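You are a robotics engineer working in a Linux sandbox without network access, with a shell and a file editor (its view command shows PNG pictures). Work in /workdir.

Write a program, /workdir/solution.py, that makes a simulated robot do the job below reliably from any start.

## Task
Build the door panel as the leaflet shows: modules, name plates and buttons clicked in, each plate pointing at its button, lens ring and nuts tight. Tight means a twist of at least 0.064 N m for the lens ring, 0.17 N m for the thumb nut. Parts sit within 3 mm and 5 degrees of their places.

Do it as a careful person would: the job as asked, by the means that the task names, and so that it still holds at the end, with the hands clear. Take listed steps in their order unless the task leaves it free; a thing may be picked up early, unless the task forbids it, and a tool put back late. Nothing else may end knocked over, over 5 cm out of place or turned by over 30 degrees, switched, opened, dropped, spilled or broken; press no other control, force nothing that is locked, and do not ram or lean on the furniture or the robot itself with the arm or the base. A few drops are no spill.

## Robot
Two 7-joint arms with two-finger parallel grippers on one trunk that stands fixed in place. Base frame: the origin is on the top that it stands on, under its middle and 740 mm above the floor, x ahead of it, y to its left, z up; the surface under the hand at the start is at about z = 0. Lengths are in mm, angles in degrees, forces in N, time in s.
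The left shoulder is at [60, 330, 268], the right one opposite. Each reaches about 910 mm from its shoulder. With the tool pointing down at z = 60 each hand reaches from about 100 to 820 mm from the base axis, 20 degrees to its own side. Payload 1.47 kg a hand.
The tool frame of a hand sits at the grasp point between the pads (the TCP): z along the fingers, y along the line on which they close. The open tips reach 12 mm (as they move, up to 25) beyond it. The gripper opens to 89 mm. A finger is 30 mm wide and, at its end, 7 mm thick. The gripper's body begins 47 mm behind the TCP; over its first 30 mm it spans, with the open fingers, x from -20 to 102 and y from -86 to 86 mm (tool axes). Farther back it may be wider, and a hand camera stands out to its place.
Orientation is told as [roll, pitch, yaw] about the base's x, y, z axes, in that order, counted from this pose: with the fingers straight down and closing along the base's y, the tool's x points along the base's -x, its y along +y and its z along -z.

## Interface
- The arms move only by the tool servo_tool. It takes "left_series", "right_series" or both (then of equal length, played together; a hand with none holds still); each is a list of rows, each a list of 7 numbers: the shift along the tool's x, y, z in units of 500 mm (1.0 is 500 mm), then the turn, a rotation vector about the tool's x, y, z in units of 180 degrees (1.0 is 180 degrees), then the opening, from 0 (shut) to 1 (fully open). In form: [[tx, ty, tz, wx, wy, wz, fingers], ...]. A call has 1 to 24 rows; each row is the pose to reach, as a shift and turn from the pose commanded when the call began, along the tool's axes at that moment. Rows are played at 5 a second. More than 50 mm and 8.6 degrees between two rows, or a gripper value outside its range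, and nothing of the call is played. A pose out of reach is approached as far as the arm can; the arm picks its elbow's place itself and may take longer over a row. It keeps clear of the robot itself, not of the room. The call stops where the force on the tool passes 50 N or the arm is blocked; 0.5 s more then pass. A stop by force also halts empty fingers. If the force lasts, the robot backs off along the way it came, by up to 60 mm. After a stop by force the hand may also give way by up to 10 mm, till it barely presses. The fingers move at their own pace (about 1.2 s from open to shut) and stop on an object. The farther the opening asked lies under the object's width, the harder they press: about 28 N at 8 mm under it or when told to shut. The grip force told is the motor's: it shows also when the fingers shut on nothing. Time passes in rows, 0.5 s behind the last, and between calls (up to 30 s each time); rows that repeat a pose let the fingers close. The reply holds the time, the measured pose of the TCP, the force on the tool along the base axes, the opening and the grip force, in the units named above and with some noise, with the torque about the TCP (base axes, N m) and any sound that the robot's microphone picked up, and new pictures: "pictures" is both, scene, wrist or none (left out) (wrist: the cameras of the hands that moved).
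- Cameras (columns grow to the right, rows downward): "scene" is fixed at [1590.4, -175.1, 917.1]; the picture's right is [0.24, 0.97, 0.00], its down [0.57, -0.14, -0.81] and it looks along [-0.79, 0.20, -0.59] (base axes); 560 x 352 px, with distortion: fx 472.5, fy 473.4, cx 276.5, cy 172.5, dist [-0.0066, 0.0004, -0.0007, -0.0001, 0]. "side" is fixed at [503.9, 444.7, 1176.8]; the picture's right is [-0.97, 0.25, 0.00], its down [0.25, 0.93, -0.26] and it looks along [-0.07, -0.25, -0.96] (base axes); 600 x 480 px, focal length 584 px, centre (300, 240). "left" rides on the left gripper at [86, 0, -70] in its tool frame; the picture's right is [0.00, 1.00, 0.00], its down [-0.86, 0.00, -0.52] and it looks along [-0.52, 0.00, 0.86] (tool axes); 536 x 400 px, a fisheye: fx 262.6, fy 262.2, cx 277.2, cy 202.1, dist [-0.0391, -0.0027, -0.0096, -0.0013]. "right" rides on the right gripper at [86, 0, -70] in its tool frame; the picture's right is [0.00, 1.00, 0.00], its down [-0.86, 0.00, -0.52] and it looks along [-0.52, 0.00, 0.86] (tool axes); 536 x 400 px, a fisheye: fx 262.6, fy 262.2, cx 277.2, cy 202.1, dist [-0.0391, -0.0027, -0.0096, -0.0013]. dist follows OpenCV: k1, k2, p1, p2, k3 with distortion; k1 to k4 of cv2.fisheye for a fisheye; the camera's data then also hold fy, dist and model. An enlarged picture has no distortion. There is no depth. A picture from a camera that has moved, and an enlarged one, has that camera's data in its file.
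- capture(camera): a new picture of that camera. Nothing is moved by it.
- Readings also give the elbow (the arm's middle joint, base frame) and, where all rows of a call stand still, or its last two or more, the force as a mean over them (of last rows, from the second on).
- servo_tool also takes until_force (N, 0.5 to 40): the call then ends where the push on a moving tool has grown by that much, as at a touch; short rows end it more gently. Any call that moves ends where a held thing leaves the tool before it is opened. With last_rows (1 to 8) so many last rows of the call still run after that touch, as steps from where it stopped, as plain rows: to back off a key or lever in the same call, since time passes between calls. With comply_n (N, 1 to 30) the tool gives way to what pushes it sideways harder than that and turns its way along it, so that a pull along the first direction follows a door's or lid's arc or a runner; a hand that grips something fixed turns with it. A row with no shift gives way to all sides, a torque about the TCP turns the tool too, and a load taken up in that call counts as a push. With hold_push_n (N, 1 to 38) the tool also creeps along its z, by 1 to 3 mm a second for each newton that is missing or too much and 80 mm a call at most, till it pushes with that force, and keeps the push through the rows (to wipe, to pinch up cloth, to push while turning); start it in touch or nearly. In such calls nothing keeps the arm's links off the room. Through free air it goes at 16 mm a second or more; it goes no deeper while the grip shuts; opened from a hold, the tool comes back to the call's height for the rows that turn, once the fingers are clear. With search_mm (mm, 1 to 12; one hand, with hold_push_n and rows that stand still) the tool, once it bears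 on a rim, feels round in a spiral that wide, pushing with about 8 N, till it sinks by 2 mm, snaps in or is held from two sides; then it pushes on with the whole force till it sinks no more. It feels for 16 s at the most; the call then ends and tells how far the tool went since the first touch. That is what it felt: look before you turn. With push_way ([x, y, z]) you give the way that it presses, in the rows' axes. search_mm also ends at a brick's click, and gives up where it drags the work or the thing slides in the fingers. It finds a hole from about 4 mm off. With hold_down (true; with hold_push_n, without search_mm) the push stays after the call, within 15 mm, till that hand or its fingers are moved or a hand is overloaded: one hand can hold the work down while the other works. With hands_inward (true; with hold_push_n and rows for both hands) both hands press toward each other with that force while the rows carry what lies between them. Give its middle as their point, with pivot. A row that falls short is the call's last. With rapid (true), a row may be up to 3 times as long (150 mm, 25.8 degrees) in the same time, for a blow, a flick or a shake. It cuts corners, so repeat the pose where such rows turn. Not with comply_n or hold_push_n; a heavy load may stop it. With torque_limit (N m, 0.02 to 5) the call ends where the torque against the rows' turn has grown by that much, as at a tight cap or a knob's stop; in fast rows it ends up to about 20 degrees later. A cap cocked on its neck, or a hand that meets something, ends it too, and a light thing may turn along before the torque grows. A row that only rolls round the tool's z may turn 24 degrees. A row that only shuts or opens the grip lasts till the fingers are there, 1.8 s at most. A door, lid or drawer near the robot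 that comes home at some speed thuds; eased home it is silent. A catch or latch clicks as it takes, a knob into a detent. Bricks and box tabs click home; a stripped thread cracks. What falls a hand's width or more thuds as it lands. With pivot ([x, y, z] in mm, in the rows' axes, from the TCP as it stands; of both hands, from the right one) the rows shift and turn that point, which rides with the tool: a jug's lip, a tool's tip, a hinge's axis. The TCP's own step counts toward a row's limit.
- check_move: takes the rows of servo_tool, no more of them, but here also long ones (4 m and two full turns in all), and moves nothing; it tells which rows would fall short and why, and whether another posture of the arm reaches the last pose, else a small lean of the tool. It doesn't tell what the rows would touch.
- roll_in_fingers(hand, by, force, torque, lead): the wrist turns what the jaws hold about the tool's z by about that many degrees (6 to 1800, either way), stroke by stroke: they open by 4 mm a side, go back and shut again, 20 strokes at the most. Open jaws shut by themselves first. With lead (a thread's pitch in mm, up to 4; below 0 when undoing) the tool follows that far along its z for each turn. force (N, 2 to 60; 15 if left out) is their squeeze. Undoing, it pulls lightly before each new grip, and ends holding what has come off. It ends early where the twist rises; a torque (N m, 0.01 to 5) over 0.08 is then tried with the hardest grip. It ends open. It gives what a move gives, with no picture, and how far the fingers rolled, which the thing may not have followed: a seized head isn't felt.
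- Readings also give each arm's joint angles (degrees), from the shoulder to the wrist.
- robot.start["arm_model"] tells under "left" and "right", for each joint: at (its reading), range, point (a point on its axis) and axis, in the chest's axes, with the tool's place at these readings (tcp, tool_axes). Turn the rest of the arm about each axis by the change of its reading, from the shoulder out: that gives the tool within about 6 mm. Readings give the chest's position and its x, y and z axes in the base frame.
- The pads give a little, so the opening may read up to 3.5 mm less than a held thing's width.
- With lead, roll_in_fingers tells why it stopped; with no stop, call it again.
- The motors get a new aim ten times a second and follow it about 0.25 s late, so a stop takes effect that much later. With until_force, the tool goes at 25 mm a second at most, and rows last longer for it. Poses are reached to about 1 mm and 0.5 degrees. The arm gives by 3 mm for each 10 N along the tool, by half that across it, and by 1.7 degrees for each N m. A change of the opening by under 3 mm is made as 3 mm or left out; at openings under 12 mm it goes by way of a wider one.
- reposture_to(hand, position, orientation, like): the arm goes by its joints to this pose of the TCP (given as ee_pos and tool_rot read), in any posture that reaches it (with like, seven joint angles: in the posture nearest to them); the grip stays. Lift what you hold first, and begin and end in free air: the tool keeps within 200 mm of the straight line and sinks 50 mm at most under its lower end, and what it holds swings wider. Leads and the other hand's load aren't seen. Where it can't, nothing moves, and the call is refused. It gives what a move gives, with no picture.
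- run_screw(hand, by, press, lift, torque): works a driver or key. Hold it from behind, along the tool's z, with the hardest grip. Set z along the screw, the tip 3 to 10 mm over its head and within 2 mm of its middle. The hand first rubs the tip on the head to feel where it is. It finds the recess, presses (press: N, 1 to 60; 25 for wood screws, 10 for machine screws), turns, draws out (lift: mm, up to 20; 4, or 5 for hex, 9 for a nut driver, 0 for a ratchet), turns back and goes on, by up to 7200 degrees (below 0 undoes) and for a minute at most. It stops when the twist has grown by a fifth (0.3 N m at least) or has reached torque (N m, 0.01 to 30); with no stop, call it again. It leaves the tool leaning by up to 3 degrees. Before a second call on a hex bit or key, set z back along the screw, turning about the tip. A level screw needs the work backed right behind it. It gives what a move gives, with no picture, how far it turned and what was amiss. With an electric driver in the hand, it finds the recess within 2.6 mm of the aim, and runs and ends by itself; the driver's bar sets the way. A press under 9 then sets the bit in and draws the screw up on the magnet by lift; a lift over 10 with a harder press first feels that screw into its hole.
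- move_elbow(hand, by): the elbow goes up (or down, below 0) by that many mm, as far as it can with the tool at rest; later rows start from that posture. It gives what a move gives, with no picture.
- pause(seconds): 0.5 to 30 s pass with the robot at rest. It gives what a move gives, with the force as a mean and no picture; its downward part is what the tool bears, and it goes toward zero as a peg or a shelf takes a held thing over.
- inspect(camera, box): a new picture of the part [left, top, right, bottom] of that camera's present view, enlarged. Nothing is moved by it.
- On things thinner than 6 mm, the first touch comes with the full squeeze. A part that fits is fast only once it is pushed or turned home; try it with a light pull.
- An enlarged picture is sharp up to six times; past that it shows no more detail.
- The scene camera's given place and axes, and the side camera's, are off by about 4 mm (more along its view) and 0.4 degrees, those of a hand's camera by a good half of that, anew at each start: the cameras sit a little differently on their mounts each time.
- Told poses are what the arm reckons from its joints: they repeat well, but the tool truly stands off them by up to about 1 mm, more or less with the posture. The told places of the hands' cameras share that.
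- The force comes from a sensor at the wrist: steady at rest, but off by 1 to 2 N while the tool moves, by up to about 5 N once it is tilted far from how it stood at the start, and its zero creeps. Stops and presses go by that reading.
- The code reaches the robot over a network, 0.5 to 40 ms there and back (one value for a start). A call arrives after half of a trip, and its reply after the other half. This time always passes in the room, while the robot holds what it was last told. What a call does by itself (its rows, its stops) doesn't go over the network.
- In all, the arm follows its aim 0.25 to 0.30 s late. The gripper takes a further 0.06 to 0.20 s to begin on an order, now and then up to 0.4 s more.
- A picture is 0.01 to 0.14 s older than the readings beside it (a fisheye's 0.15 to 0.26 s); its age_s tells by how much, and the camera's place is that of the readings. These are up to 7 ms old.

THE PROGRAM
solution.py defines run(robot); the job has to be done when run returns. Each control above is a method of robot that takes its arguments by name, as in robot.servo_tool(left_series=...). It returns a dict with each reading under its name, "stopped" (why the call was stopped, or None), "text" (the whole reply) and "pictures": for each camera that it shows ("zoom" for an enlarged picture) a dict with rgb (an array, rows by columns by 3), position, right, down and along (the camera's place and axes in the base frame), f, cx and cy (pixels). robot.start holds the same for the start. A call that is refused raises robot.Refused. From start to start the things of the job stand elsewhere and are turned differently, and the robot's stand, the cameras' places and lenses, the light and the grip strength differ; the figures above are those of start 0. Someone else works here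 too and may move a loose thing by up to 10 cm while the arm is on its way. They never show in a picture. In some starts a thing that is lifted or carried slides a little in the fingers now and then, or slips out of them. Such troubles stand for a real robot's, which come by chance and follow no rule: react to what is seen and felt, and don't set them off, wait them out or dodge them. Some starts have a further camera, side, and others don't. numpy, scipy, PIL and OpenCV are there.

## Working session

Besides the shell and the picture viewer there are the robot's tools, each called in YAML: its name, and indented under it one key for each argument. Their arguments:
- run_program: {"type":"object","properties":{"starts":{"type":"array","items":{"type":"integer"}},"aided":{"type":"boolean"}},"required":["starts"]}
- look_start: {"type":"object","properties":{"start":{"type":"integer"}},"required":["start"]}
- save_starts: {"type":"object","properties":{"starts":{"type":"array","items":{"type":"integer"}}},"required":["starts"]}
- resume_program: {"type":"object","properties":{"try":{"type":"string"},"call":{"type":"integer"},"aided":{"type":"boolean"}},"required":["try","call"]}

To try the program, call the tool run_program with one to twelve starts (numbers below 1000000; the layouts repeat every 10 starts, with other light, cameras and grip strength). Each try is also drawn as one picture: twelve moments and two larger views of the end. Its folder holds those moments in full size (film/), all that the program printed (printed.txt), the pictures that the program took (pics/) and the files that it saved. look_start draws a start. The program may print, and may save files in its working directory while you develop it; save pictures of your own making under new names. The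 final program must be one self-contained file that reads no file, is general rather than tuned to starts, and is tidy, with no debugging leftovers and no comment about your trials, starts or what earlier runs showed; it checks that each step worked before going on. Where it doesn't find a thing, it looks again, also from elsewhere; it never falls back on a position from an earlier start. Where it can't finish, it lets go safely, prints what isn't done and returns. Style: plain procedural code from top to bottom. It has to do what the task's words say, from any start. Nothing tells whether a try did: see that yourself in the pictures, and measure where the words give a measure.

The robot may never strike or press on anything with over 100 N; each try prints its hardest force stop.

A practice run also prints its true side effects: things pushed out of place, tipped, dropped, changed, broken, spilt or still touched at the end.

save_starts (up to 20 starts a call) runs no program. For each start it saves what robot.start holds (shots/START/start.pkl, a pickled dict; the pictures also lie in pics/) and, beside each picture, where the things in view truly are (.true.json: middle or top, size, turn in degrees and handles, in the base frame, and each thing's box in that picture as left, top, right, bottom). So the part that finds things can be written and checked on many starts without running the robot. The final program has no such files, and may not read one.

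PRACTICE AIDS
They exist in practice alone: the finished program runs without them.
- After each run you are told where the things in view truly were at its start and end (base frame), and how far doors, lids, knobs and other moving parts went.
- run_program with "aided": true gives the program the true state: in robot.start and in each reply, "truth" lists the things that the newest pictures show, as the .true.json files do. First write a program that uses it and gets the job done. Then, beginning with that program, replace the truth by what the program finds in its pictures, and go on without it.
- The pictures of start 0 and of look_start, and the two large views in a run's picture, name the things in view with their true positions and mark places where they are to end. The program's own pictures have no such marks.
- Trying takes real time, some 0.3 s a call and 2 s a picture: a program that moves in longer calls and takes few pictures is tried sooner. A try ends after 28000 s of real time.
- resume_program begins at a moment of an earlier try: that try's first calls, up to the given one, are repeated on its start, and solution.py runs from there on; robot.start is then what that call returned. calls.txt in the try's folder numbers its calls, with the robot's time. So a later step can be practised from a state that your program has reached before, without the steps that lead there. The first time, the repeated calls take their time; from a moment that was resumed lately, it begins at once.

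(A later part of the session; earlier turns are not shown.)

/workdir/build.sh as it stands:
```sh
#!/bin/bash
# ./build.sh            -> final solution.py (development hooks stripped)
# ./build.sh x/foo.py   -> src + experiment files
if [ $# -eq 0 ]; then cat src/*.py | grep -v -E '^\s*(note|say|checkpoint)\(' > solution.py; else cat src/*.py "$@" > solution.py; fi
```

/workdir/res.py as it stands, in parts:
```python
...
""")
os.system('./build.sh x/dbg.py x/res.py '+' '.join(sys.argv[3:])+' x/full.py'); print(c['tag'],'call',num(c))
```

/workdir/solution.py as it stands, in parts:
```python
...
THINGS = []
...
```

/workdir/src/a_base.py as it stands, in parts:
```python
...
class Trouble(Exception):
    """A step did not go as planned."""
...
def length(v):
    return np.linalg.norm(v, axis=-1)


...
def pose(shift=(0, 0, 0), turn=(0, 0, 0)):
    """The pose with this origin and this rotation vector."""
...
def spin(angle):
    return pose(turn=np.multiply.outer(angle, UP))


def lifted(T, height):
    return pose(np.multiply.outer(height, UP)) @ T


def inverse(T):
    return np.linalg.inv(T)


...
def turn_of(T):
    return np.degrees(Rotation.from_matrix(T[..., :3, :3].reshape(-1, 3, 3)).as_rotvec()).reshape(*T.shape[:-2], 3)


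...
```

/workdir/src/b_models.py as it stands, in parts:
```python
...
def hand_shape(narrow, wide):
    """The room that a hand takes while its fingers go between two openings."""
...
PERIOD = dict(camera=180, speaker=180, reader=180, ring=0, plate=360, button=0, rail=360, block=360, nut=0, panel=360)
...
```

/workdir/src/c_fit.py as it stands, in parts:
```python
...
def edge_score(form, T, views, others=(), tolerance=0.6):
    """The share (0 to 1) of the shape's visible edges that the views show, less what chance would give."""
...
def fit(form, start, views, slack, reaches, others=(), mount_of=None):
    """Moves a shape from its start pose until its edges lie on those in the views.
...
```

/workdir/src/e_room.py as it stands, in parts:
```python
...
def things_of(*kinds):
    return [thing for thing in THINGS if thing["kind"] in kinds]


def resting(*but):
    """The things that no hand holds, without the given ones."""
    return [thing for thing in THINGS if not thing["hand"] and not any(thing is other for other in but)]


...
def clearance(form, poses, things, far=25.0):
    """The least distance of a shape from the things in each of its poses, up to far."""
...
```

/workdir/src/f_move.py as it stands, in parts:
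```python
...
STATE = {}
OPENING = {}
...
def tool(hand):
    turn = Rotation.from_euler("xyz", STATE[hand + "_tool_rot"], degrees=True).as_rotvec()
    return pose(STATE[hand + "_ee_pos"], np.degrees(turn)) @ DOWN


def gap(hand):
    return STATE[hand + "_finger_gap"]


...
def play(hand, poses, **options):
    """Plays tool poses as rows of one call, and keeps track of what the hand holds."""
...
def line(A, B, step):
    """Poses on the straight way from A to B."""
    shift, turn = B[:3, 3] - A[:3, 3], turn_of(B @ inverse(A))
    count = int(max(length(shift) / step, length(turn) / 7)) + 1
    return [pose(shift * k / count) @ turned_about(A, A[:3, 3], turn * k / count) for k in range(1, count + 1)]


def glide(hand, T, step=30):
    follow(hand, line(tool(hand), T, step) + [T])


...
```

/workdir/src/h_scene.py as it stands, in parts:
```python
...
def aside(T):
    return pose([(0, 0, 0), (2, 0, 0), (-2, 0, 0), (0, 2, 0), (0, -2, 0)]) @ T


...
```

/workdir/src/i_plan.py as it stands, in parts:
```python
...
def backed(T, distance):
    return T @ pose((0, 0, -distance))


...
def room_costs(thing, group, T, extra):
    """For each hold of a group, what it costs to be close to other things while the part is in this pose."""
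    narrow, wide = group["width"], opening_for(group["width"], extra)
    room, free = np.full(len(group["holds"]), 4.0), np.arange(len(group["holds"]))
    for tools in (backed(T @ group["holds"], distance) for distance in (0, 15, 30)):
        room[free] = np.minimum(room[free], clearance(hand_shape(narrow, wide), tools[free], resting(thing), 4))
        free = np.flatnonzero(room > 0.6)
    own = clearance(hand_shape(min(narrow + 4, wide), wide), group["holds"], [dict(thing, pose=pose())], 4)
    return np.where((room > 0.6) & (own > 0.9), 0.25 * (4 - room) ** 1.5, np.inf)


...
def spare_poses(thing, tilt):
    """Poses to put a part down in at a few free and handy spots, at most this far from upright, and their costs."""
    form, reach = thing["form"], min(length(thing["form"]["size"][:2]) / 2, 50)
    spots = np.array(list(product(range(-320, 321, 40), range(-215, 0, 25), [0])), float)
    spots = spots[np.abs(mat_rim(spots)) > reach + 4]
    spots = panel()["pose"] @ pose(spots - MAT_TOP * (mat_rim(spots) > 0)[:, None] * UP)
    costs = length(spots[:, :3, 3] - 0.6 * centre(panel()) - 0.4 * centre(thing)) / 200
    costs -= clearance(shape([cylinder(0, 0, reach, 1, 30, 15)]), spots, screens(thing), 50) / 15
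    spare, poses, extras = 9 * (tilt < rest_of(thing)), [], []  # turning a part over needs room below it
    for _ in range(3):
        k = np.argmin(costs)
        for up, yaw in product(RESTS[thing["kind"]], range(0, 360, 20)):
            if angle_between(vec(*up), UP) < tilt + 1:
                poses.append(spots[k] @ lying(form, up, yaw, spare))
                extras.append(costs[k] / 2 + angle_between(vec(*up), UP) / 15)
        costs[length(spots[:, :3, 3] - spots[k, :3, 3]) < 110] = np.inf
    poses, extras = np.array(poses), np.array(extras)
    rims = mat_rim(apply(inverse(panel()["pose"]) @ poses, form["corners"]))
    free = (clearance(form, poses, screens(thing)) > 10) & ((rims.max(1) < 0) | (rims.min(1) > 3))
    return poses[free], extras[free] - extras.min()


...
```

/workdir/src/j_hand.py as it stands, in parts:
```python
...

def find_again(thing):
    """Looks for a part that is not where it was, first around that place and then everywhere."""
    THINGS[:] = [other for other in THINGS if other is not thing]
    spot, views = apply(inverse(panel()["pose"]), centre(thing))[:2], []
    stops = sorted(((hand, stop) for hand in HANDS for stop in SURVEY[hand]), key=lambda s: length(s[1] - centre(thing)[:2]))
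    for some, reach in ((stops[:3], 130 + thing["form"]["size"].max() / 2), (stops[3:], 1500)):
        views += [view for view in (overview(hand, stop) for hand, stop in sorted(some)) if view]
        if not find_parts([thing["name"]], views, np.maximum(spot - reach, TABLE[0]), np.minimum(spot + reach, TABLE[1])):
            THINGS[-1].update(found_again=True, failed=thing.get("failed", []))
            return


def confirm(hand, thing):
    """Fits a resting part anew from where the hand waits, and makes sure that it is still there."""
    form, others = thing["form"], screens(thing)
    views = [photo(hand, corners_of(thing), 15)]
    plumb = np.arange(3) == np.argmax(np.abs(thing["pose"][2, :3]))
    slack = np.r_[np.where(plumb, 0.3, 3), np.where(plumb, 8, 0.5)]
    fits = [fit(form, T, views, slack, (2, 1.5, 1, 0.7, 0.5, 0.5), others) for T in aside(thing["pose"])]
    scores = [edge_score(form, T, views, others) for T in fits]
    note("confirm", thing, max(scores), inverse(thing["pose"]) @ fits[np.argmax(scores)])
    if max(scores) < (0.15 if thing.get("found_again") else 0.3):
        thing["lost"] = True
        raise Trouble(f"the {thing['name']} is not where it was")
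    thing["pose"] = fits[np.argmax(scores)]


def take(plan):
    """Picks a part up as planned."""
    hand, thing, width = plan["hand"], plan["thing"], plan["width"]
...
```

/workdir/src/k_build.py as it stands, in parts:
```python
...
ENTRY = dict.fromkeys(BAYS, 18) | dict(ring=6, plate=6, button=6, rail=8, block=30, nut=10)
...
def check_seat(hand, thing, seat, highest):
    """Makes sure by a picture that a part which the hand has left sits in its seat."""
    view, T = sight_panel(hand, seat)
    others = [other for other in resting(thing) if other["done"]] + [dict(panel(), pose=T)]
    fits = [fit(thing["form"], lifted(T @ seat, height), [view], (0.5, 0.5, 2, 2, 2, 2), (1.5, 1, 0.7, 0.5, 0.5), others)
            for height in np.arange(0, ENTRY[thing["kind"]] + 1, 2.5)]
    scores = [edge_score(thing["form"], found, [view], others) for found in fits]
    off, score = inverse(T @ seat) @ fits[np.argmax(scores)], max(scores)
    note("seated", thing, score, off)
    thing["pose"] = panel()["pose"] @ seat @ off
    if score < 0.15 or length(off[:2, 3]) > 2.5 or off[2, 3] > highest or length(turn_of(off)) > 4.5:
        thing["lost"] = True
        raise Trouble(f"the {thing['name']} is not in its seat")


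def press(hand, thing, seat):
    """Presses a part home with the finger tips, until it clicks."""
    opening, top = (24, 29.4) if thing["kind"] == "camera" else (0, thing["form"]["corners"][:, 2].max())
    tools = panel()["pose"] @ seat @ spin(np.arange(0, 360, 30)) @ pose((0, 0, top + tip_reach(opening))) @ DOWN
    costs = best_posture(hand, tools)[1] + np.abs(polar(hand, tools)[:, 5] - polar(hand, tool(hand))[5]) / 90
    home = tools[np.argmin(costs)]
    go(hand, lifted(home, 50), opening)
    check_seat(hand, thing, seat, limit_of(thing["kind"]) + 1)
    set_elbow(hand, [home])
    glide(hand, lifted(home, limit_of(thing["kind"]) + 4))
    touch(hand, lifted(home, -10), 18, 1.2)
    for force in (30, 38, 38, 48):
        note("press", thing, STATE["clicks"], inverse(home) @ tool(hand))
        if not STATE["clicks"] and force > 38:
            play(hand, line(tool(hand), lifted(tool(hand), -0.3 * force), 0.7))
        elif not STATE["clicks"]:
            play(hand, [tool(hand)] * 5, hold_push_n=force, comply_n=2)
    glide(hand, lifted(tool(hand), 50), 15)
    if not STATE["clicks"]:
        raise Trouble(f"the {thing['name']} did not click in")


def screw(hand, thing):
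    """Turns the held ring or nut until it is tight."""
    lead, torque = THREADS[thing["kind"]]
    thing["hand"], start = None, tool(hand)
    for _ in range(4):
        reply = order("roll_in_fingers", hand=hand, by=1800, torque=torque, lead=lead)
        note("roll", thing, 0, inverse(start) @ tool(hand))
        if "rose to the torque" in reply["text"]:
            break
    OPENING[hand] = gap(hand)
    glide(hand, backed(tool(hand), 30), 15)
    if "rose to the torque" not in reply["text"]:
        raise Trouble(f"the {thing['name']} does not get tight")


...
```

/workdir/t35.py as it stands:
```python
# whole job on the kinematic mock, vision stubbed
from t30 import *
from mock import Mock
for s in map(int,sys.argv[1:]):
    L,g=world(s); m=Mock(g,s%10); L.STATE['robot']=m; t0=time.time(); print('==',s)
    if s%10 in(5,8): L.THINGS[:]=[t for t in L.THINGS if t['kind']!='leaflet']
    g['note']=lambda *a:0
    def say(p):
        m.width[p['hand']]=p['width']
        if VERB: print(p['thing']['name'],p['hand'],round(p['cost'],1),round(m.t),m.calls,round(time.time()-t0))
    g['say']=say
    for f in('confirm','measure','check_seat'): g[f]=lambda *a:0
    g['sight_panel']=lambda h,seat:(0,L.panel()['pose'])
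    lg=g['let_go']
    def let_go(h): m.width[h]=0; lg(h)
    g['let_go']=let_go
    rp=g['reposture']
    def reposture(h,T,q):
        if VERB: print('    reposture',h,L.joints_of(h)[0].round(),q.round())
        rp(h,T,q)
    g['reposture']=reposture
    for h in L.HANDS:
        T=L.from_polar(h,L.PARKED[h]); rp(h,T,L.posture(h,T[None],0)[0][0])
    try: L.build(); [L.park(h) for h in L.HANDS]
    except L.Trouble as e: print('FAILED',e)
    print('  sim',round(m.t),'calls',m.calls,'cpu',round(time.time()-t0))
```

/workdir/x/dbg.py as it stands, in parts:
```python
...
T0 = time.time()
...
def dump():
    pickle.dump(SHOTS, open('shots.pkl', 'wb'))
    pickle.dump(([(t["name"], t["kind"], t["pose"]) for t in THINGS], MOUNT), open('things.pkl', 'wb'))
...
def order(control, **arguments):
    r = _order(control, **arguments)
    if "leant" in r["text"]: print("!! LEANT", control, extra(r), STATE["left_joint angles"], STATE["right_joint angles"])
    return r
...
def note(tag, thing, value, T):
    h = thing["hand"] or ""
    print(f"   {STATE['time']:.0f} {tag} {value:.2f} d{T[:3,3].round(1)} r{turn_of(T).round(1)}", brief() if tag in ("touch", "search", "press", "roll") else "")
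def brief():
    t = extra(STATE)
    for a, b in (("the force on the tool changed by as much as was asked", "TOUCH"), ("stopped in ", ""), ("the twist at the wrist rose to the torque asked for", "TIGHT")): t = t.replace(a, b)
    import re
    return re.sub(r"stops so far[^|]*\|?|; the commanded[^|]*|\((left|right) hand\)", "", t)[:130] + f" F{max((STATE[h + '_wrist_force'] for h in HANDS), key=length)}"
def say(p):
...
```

View /workdir/v/a.png

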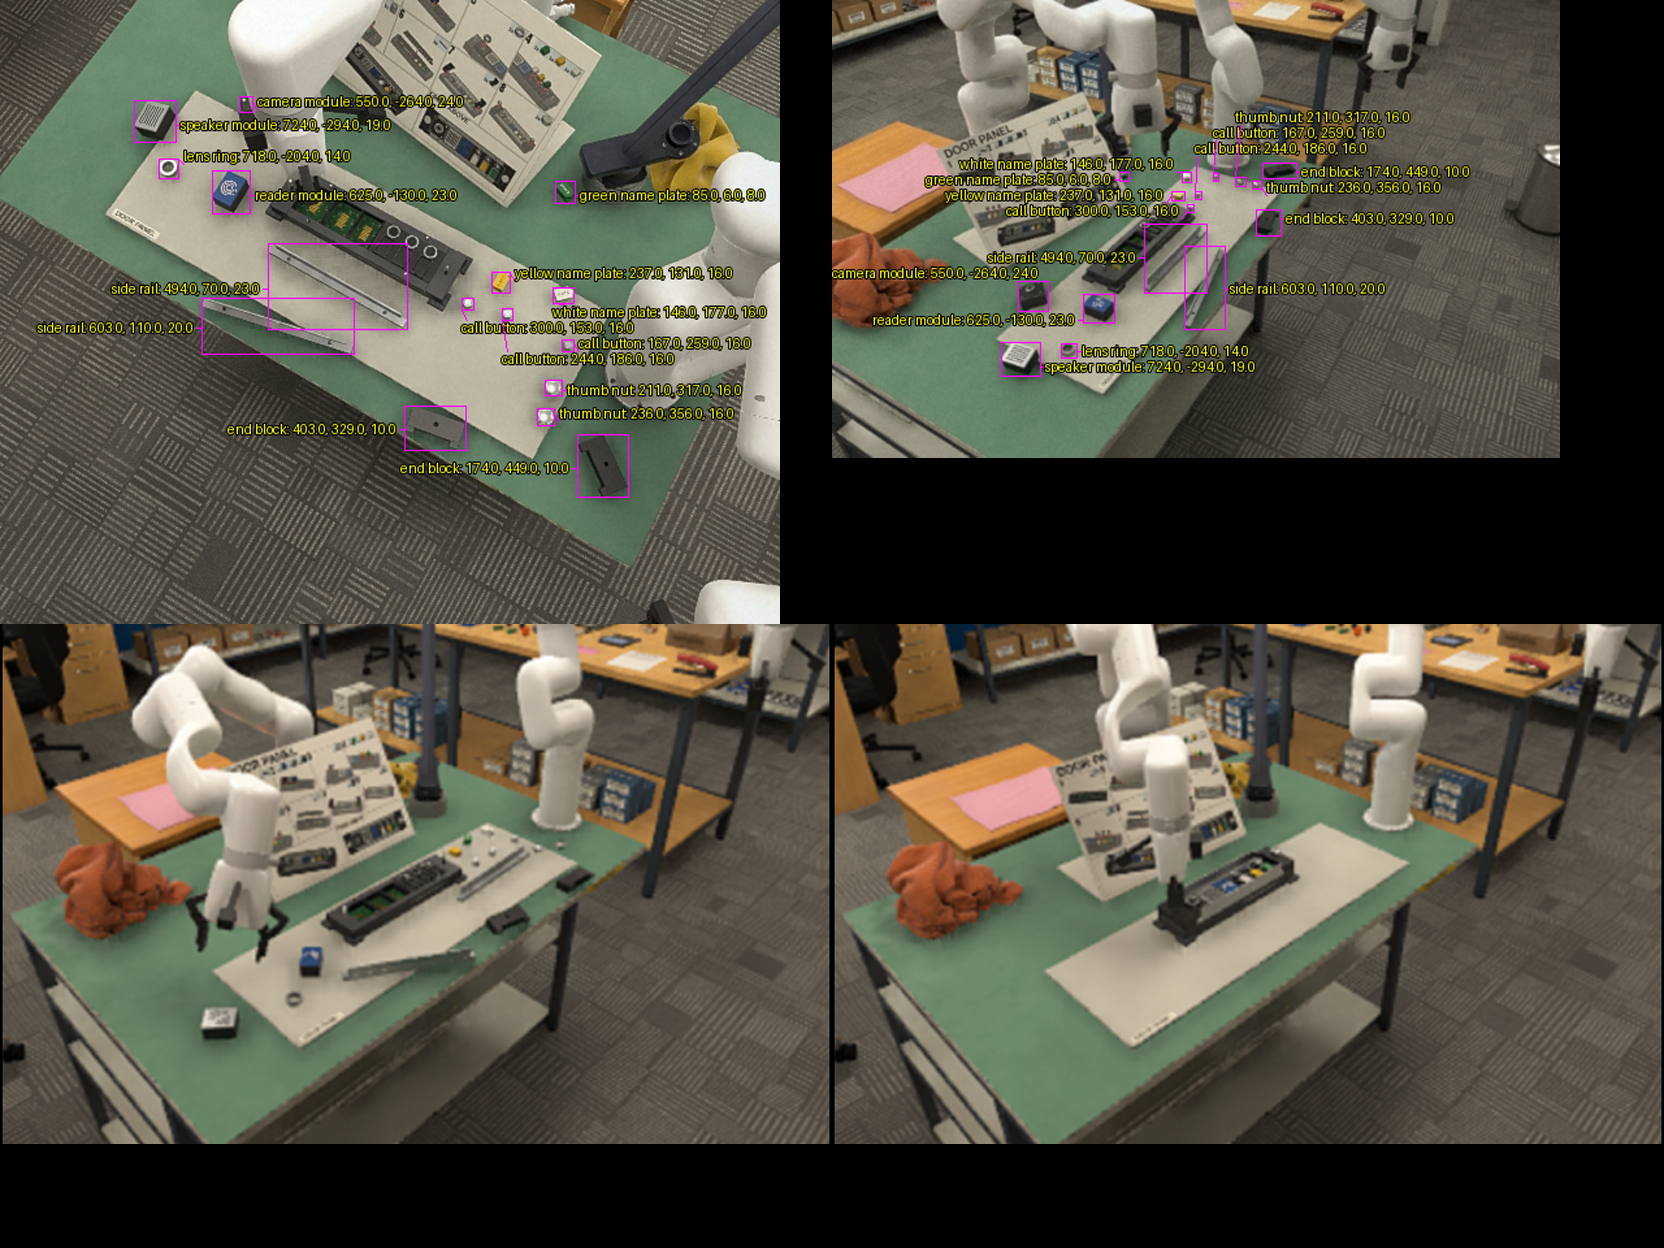

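```bash
cd /workdir; cat > ed.py <<'E'
def sub(f,a,b):
    import glob
    f=glob.glob(f'/workdir/src/{f}_*.py')[0] if len(f)==1 else f
    s=open(f).read(); assert s.count(a)==1,(f,a,s.count(a)); open(f,'w').write(s.replace(a,b))
E
python3 - <<'E'
from ed import sub
sub('i','''    room, free = np.full(len(group["holds"]), 4.0), np.arange(len(group["holds"]))
    for tools in (backed(T @ group["holds"], distance) for distance in (0, 15, 30)):
        room[free] = np.minimum(room[free], clearance(hand_shape(narrow, wide), tools[free], resting(thing), 4))
        free = np.flatnonzero(room > 0.6)
    own = clearance(hand_shape(min(narrow + 4, wide), wide), group["holds"], [dict(thing, pose=pose())], 4)
    return np.where((room > 0.6) & (own > 0.9), 0.25 * (4 - room) ** 1.5, np.inf)
''','''    form, leaflet = hand_shape(narrow, wide), things_of("leaflet")  # the light leaflet may be brushed if need be
    room, brush = np.full((2, len(group["holds"])), 4.0)
    free = clearance(hand_shape(min(narrow + 4, wide), wide), group["holds"], [dict(thing, pose=pose())], 4) > 0.9
    for tools in (backed(T @ group["holds"], distance) for distance in (0, 15, 30)):
        room[free] = np.minimum(room[free], clearance(form, tools[free], resting(thing, *leaflet), 4))
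        brush[free] = np.minimum(brush[free], clearance(form, tools[free], leaflet, 4))
        free &= (room > 0.6) & (brush > -7)
    return np.where(free, 0.25 * (4 - room) ** 1.5 + 0.7 * (4 - brush), np.inf)
''')
sub('i','''    return poses[free], extras[free] - extras.min()
''','''    same = np.abs(inverse(thing["pose"]) @ poses - pose()).dot((60, 60, 60, 1)).max(1) < 80
    return poses[free], (extras - extras.min() + 4 * same)[free]
''')
sub('j','''    fits = [fit(form, T, views, slack, (2, 1.5, 1, 0.7, 0.5, 0.5), others) for T in aside(thing["pose"])]
    scores = [edge_score(form, T, views, others) for T in fits]
''','''    starts = [T for way in either_way(thing["kind"], thing["pose"]) for T in aside(way)]
    fits = [fit(form, T, views, slack, (2, 1.5, 1, 0.7, 0.5, 0.5), others) for T in starts]
    turned = length(turn_of(inverse(thing["pose"]) @ np.array(fits))) > 90
    scores = [edge_score(form, T, views, others) for T in fits] - 0.04 * turned
''')
sub('j','''    thing["pose"] = fits[np.argmax(scores)]

''','''    thing["pose"] = fits[np.argmax(scores)]
    if turned[np.argmax(scores)]:
        raise Trouble(f"the {thing['name']} lies the other way round")

''')
sub('j','''def find_again(thing):''','''def either_way(kind, T):
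    """The pose and, for a part that has a direction, that pose turned round."""
    return T @ spin([0, 180] if PERIOD[kind] == 360 else [0])


def find_again(thing):''')
sub('k','''    fits = [fit(thing["form"], lifted(T @ seat, height), [view], (0.5, 0.5, 2, 2, 2, 2), (1.5, 1, 0.7, 0.5, 0.5), others)
            for height in np.arange(0, ENTRY[thing["kind"]] + 1, 2.5)]
    scores = [edge_score(thing["form"], found, [view], others) for found in fits]
''','''    fits = [fit(thing["form"], lifted(way, height), [view], (0.5, 0.5, 2, 2, 2, 2), (1.5, 1, 0.7, 0.5, 0.5), others)
            for way in either_way(thing["kind"], T @ seat) for height in np.arange(0, ENTRY[thing["kind"]] + 1, 2.5)]
    turned = length(turn_of(inverse(T @ seat) @ np.array(fits))) > 90
    scores = [edge_score(thing["form"], found, [view], others) for found in fits] - 0.07 * turned
''')
sub('k','''        note("press", thing, STATE["clicks"], inverse(home) @ tool(hand))
        if not STATE["clicks"] and force > 38:
            play(hand, line(tool(hand), lifted(tool(hand), -0.3 * force), 0.7))
        elif not STATE["clicks"]:
            play(hand, [tool(hand)] * 5, hold_push_n=force, comply_n=2)
''','''        if STATE["clicks"]:
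            break
        if force > 38:
            play(hand, line(tool(hand), lifted(tool(hand), -0.3 * force), 0.7))
        else:
            play(hand, [tool(hand)] * 5, hold_push_n=force, comply_n=2)
        note("press", thing, STATE["clicks"], inverse(home) @ tool(hand))
''')
sub('k','''    thing["hand"], start = None, tool(hand)
    for _ in range(4):
        reply = order("roll_in_fingers", hand=hand, by=1800, torque=torque, lead=lead)
        note("roll", thing, 0, inverse(start) @ tool(hand))
        if "rose to the torque" in reply["text"]:
            break
    OPENING[hand] = gap(hand)
    glide(hand, backed(tool(hand), 30), 15)
    if "rose to the torque" not in reply["text"]:
        raise Trouble(f"the {thing['name']} does not get tight")
''','''    thing["hand"], stops = None, 0
    for _ in range(7):
        reply = order("roll_in_fingers", hand=hand, by=60 if stops else 1800, torque=torque, lead=lead)
        note("roll", thing, 0, inverse(thing["pose"]) @ tool(hand) @ inverse(thing["hold"]))
        stops = stops + 1 if "rose to the torque" in reply["text"] else 0
        if stops == 2:
            break
    OPENING[hand] = gap(hand)
    glide(hand, backed(tool(hand), 30), 15)
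    if stops < 2:
        raise Trouble(f"the {thing['name']} does not get tight")
''')
sub('x/dbg.py','''return re.sub(r"stops so far''','''return re.sub(r"hardest press of base[^|]*\\|?|the (left|right) tool went |stops so far''')
E
sed -i 's/^from t30 import \*/from t30 import */' t35.py; V=1 python3 t35.py 0 2>&1 | grep -v reposture | tail -30
```

```text
== 0
camera right 1.7 4 2 3
speaker right 1.2 32 21 4
reader right 0.4 61 40 5
ring right 1.3 88 59 6
white plate right 0.2 225 74 7
yellow plate right 0.8 250 93 8
green plate right 12.0 273 112 36
green plate right 0.8 292 125 37
button right 2.1 317 144 44
button right 1.4 344 163 54
button right 1.4 370 182 64
rail left 0.4 396 201 65
rail left 2.5 419 218 65
block left 1.1 445 234 67
block left 5.8 466 248 68
nut right 0.1 497 264 69
nut right 1.4 645 283 69
  sim 790 calls 301 cpu 70
```

```bash
cd /workdir
cat > x/full.py <<'E'

_run = run
def run(robot):
    try: _run(robot)
    finally:
        dump(); print("\n" * 12 + "." * 1500); print("end", STATE["time"], "real", round(time.time() - T0), "done", sum(t["done"] for t in THINGS))
E
sed -i 's/print("\\n" \* 12 + "." \* 1500); /print(" " * 3000); /' x/full.py; cat x/full.py; ./build.sh x/dbg.py x/full.py; python3 -c "import ast;ast.parse(open('solution.py').read())"
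```

```text
_run = run
def run(robot):
    try: _run(robot)
    finally:
        dump(); print(" " * 3000); print("end", STATE["time"], "real", round(time.time() - T0), "done", sum(t["done"] for t in THINGS))
```

run_program:
  starts: [60,61,63,64]

```text
start 60: the program ran to its end; ended at 738 s after 423 calls; force stops 1, the hardest at 53 N; side effects: none; picture: runs/026_start60/film.png
truly, at the start (base frame, mm): side rail middle [494.0, 70.0, 23.0], turned 135.0 degrees; end block middle [174.0, 449.0, 10.0], turned -173.0 degrees; side rail middle [603.0, 110.0, 20.0], turned 147.0 degrees; end block middle [403.0, 329.0, 10.0], turned -125.0 degrees; camera module middle [550.0, -263.0, 24.0], turned -177.0 degrees; speaker module middle [724.0, -294.0, 19.0], turned 144.0 degrees; reader module middle [625.0, -130.0, 23.0], turned 138.0 degrees; lens ring middle [718.0, -204.0, 14.0], turned 111.0 degrees; white name plate middle [146.0, 178.0, 16.0], turned 90.0 degrees; call button middle [300.0, 153.0, 16.0], turned 153.0 degrees; yellow name plate middle [237.0, 131.0, 16.0], turned 135.0 degrees; call button middle [244.0, 186.0, 16.0], turned 96.0 degrees; green name plate middle [85.0, 6.0, 8.0], turned 23.0 degrees; call button middle [167.0, 259.0, 16.0], turned -46.0 degrees; thumb nut middle [211.0, 317.0, 16.0], turned -88.0 degrees; thumb nut middle [236.0, 356.0, 16.0], turned 149.0 degrees
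truly, at the end (base frame, mm): side rail middle [495.0, 70.0, 23.0], turned 135.0 degrees; end block middle [174.0, 449.0, 10.0], turned -173.0 degrees; side rail middle [603.0, 111.0, 20.0], turned 147.0 degrees; end block middle [403.0, 329.0, 10.0], turned -125.0 degrees; camera module middle [496.0, -72.0, 38.0], turned 135.0 degrees; speaker module middle [459.0, -35.0, 35.0], turned 135.0 degrees; reader module middle [428.0, -3.0, 35.0], turned 135.0 degrees; lens ring middle [496.0, -72.0, 56.0], turned 94.0 degrees; white name plate middle [405.0, 34.0, 46.0], turned 135.0 degrees; call button middle [300.0, 153.0, 16.0], turned 153.0 degrees; yellow name plate middle [381.0, 58.0, 46.0], turned 135.0 degrees; call button middle [244.0, 186.0, 16.0], turned 96.0 degrees; green name plate middle [85.0, 6.0, 8.0], turned 23.0 degrees; call button middle [167.0, 259.0, 16.0], turned -46.0 degrees; thumb nut middle [211.0, 317.0, 16.0], turned -88.0 degrees; thumb nut middle [236.0, 357.0, 16.0], turned 149.0 degrees
                                                                                                                                                                                                                                                                                                                                                                                                                                                                                                                                                                                                                                                                                                                                                                                                                                                                                                                                                                                                                                                                                                                                                                                                                                                                                                                                                                                                             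                                                                                                                                                                                                                                                                                                                                                                                                                                                                                                                                                                                                                                                                                                                                                                                                                                                                                                                                                                                                                                                                                                                                                           
end 738.4 real 1097 done 6

start 61: the program ran to its end; ended at 637 s after 527 calls; force stops 2, the hardest at 52 N; side effects: none; picture: runs/026_start61/film.png
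truly, at the start (base frame, mm): side rail middle [494.0, 70.0, 23.0], turned 135.0 degrees; end block middle [410.0, 304.0, 16.0], turned 123.0 degrees; side rail middle [610.0, 72.0, 23.0], turned -26.0 degrees; end block middle [291.0, 303.0, 18.0], turned 135.0 degrees; camera module middle [580.0, -191.0, 26.0], turned 135.0 degrees; speaker module middle [500.0, -300.0, 15.0], turned 2.0 degrees; reader module middle [641.0, -119.0, 23.0], turned -149.0 degrees; lens ring middle [701.0, -214.0, 14.0], turned -59.0 degrees; white name plate middle [65.0, 210.0, 9.0], turned 65.0 degrees; call button middle [290.0, 167.0, 16.0], turned 42.0 degrees; yellow name plate middle [237.0, 131.0, 16.0], turned 135.0 degrees; call button middle [242.0, 257.0, 16.0], turned -54.0 degrees; green name plate middle [194.0, 173.0, 16.0], turned 135.0 degrees; call button middle [151.0, 269.0, 16.0], turned -112.0 degrees; thumb nut middle [228.0, 313.0, 16.0], turned -117.0 degrees; thumb nut middle [258.0, 415.0, 11.0], turned -141.0 degrees
truly, at the end (base frame, mm): side rail middle [494.0, 70.0, 23.0], turned 135.0 degrees; end block middle [410.0, 304.0, 16.0], turned 123.0 degrees; side rail middle [610.0, 72.0, 23.0], turned -26.0 degrees; end block middle [291.0, 303.0, 18.0], turned 135.0 degrees; camera module middle [496.0, -72.0, 38.0], turned 135.0 degrees; speaker module middle [459.0, -35.0, 35.0], turned 135.0 degrees; reader module middle [428.0, -3.0, 35.0], turned 135.0 degrees; lens ring middle [496.0, -72.0, 56.0], turned -35.0 degrees; white name plate middle [65.0, 210.0, 9.0], turned 65.0 degrees; call button middle [290.0, 167.0, 16.0], turned 42.0 degrees; yellow name plate middle [237.0, 131.0, 16.0], turned 135.0 degrees; call button middle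 [243.0, 257.0, 16.0], turned -54.0 degrees; green name plate middle [194.0, 173.0, 16.0], turned 135.0 degrees; call button middle [151.0, 269.0, 16.0], turned -112.0 degrees; thumb nut middle [228.0, 313.0, 16.0], turned -117.0 degrees; thumb nut middle [258.0, 415.0, 11.0], turned -141.0 degrees
                                                                                                                                                                                                                                                                                                                                                                                                                                                                                                                                                                                                                                                                                                                                                                                                                                                                                                                                                                                                                                                                                                                                                                                                                                                                                                                                                                                                                                                                                                                                                                                                                                                                                                                                                                                                                                                                                                                                                                                                                                                                                                                                                                                    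                                                                                                                                                                                                                                                                                                                                                                                     
end 637.2 real 997 done 4

start 63: the program ran to its end; ended at 850 s after 774 calls; force stops 0; side effects: none; picture: runs/026_start63/film.png
truly, at the start (base frame, mm): side rail middle [582.0, 101.0, 15.0], turned 139.0 degrees; end block middle [246.0, 413.0, 10.0], turned 46.0 degrees; side rail middle [482.0, 53.0, 23.0], turned 107.0 degrees; end block middle [412.0, 227.0, 16.0], turned 124.0 degrees; camera module middle [552.0, -286.0, 26.0], turned 154.0 degrees; speaker module middle [592.0, -369.0, 21.0], turned -137.0 degrees; reader module middle [645.0, -102.0, 23.0], turned -176.0 degrees; lens ring middle [671.0, -196.0, 14.0], turned -54.0 degrees; white name plate middle [52.0, 157.0, 9.0], turned 146.0 degrees; call button middle [272.0, 146.0, 16.0], turned -51.0 degrees; yellow name plate middle [202.0, 95.0, 16.0], turned 135.0 degrees; call button middle [206.0, 156.0, 16.0], turned -38.0 degrees; green name plate middle [159.0, 138.0, 16.0], turned 135.0 degrees; call button middle [160.0, 191.0, 16.0], turned -155.0 degrees; thumb nut middle [216.0, 255.0, 16.0], turned 10.0 degrees; thumb nut middle [199.0, 354.0, 9.0], turned -68.0 degrees
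truly, at the end (base frame, mm): side rail middle [582.0, 101.0, 15.0], turned 139.0 degrees; end block middle [246.0, 413.0, 10.0], turned 46.0 degrees; side rail middle [482.0, 53.0, 23.0], turned 107.0 degrees; end block middle [412.0, 227.0, 16.0], turned 125.0 degrees; camera module middle [460.0, -107.0, 38.0], turned 134.0 degrees; speaker module middle [423.0, -70.0, 35.0], turned 135.0 degrees; reader module middle [392.0, -39.0, 35.0], turned 135.0 degrees; lens ring middle [460.0, -107.0, 56.0], turned -110.0 degrees; white name plate middle [369.0, -1.0, 46.0], turned 135.0 degrees; call button middle [272.0, 146.0, 16.0], turned -51.0 degrees; yellow name plate middle [345.0, 23.0, 46.0], turned 135.0 degrees; call button middle [207.0, 156.0, 16.0], turned -38.0 degrees; green name plate middle [321.0, 47.0, 46.0], turned 135.0 degrees; call button middle [160.0, 191.0, 16.0], turned -155.0 degrees; thumb nut middle [216.0, 255.0, 16.0], turned 10.0 degrees; thumb nut middle [199.0, 354.0, 9.0], turned -68.0 degrees
                                                                                                                                                                                                                                                                                                                                                                                                                                                                                                                                                                                                                                                                                                                                                                                                                                                                                                                                                                                                                                                                                                                                                                                                                                                                                                                                                                                                       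                                                                                                                                                                                                                                                                                                                                                                                                                                                                                                                                                                                                                                                                                                                                                                                                                                                                                                                                                                                                                                                                                                                                                                 
end 849.8 real 1360 done 7

start 64: the program ran to its end; ended at 702 s after 631 calls; force stops 1, the hardest at 71 N; side effects: none; picture: runs/026_start64/film.png
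truly, at the start (base frame, mm): side rail middle [494.0, 0.0, 23.0], turned 135.0 degrees; end block middle [416.0, 234.0, 10.0], turned 46.0 degrees; side rail middle [611.0, 17.0, 21.0], turned 127.0 degrees; end block middle [307.0, 275.0, 18.0], turned -82.0 degrees; camera module middle [578.0, -311.0, 26.0], turned -149.0 degrees; speaker module middle [484.0, -431.0, 15.0], turned -71.0 degrees; reader module middle [647.0, -148.0, 23.0], turned -81.0 degrees; lens ring middle [708.0, -224.0, 14.0], turned -55.0 degrees; white name plate middle [67.0, 72.0, 8.0], turned -141.0 degrees; call button middle [294.0, 132.0, 16.0], turned 146.0 degrees; yellow name plate middle [237.0, 60.0, 16.0], turned 135.0 degrees; call button middle [252.0, 153.0, 16.0], turned -149.0 degrees; green name plate middle [194.0, 103.0, 16.0], turned 135.0 degrees; call button middle [166.0, 200.0, 16.0], turned 14.0 degrees; thumb nut middle [210.0, 264.0, 16.0], turned -96.0 degrees; thumb nut middle [182.0, 314.0, 8.0], turned -31.0 degrees
truly, at the end (base frame, mm): side rail middle [495.0, 0.0, 23.0], turned 135.0 degrees; end block middle [416.0, 234.0, 10.0], turned 46.0 degrees; side rail middle [611.0, 17.0, 21.0], turned 128.0 degrees; end block middle [307.0, 275.0, 18.0], turned -82.0 degrees; camera module middle [496.0, -143.0, 39.0], turned 134.0 degrees; speaker module middle [459.0, -106.0, 35.0], turned -45.0 degrees; reader module middle [428.0, -74.0, 35.0], turned 135.0 degrees; lens ring middle [496.0, -142.0, 57.0], turned -31.0 degrees; white name plate middle [405.0, -37.0, 46.0], turned 135.0 degrees; call button middle [294.0, 132.0, 16.0], turned 146.0 degrees; yellow name plate middle [381.0, -13.0, 46.0], turned 135.0 degrees; call button middle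 [252.0, 154.0, 16.0], turned -149.0 degrees; green name plate middle [356.0, 11.0, 46.0], turned 135.0 degrees; call button middle [166.0, 200.0, 16.0], turned 14.0 degrees; thumb nut middle [210.0, 264.0, 16.0], turned -96.0 degrees; thumb nut middle [182.0, 314.0, 8.0], turned -31.0 degrees
                                                                                                                                                                                                                                                                                                                                                                                                                                                                                                                                                                                                                                                                                                                                                                                                                                                                                                                                                                                                                                                                                                                                                                                                                                                                                                                                                                                                                                                                                                                                                                                                                                                                                                                                                                                                                                                                                                                                                                                                                                                                                                                                                                                         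                                                                                                                                                                                                                                                                                                                                                                               
end 702.2 real 1186 done 7
```

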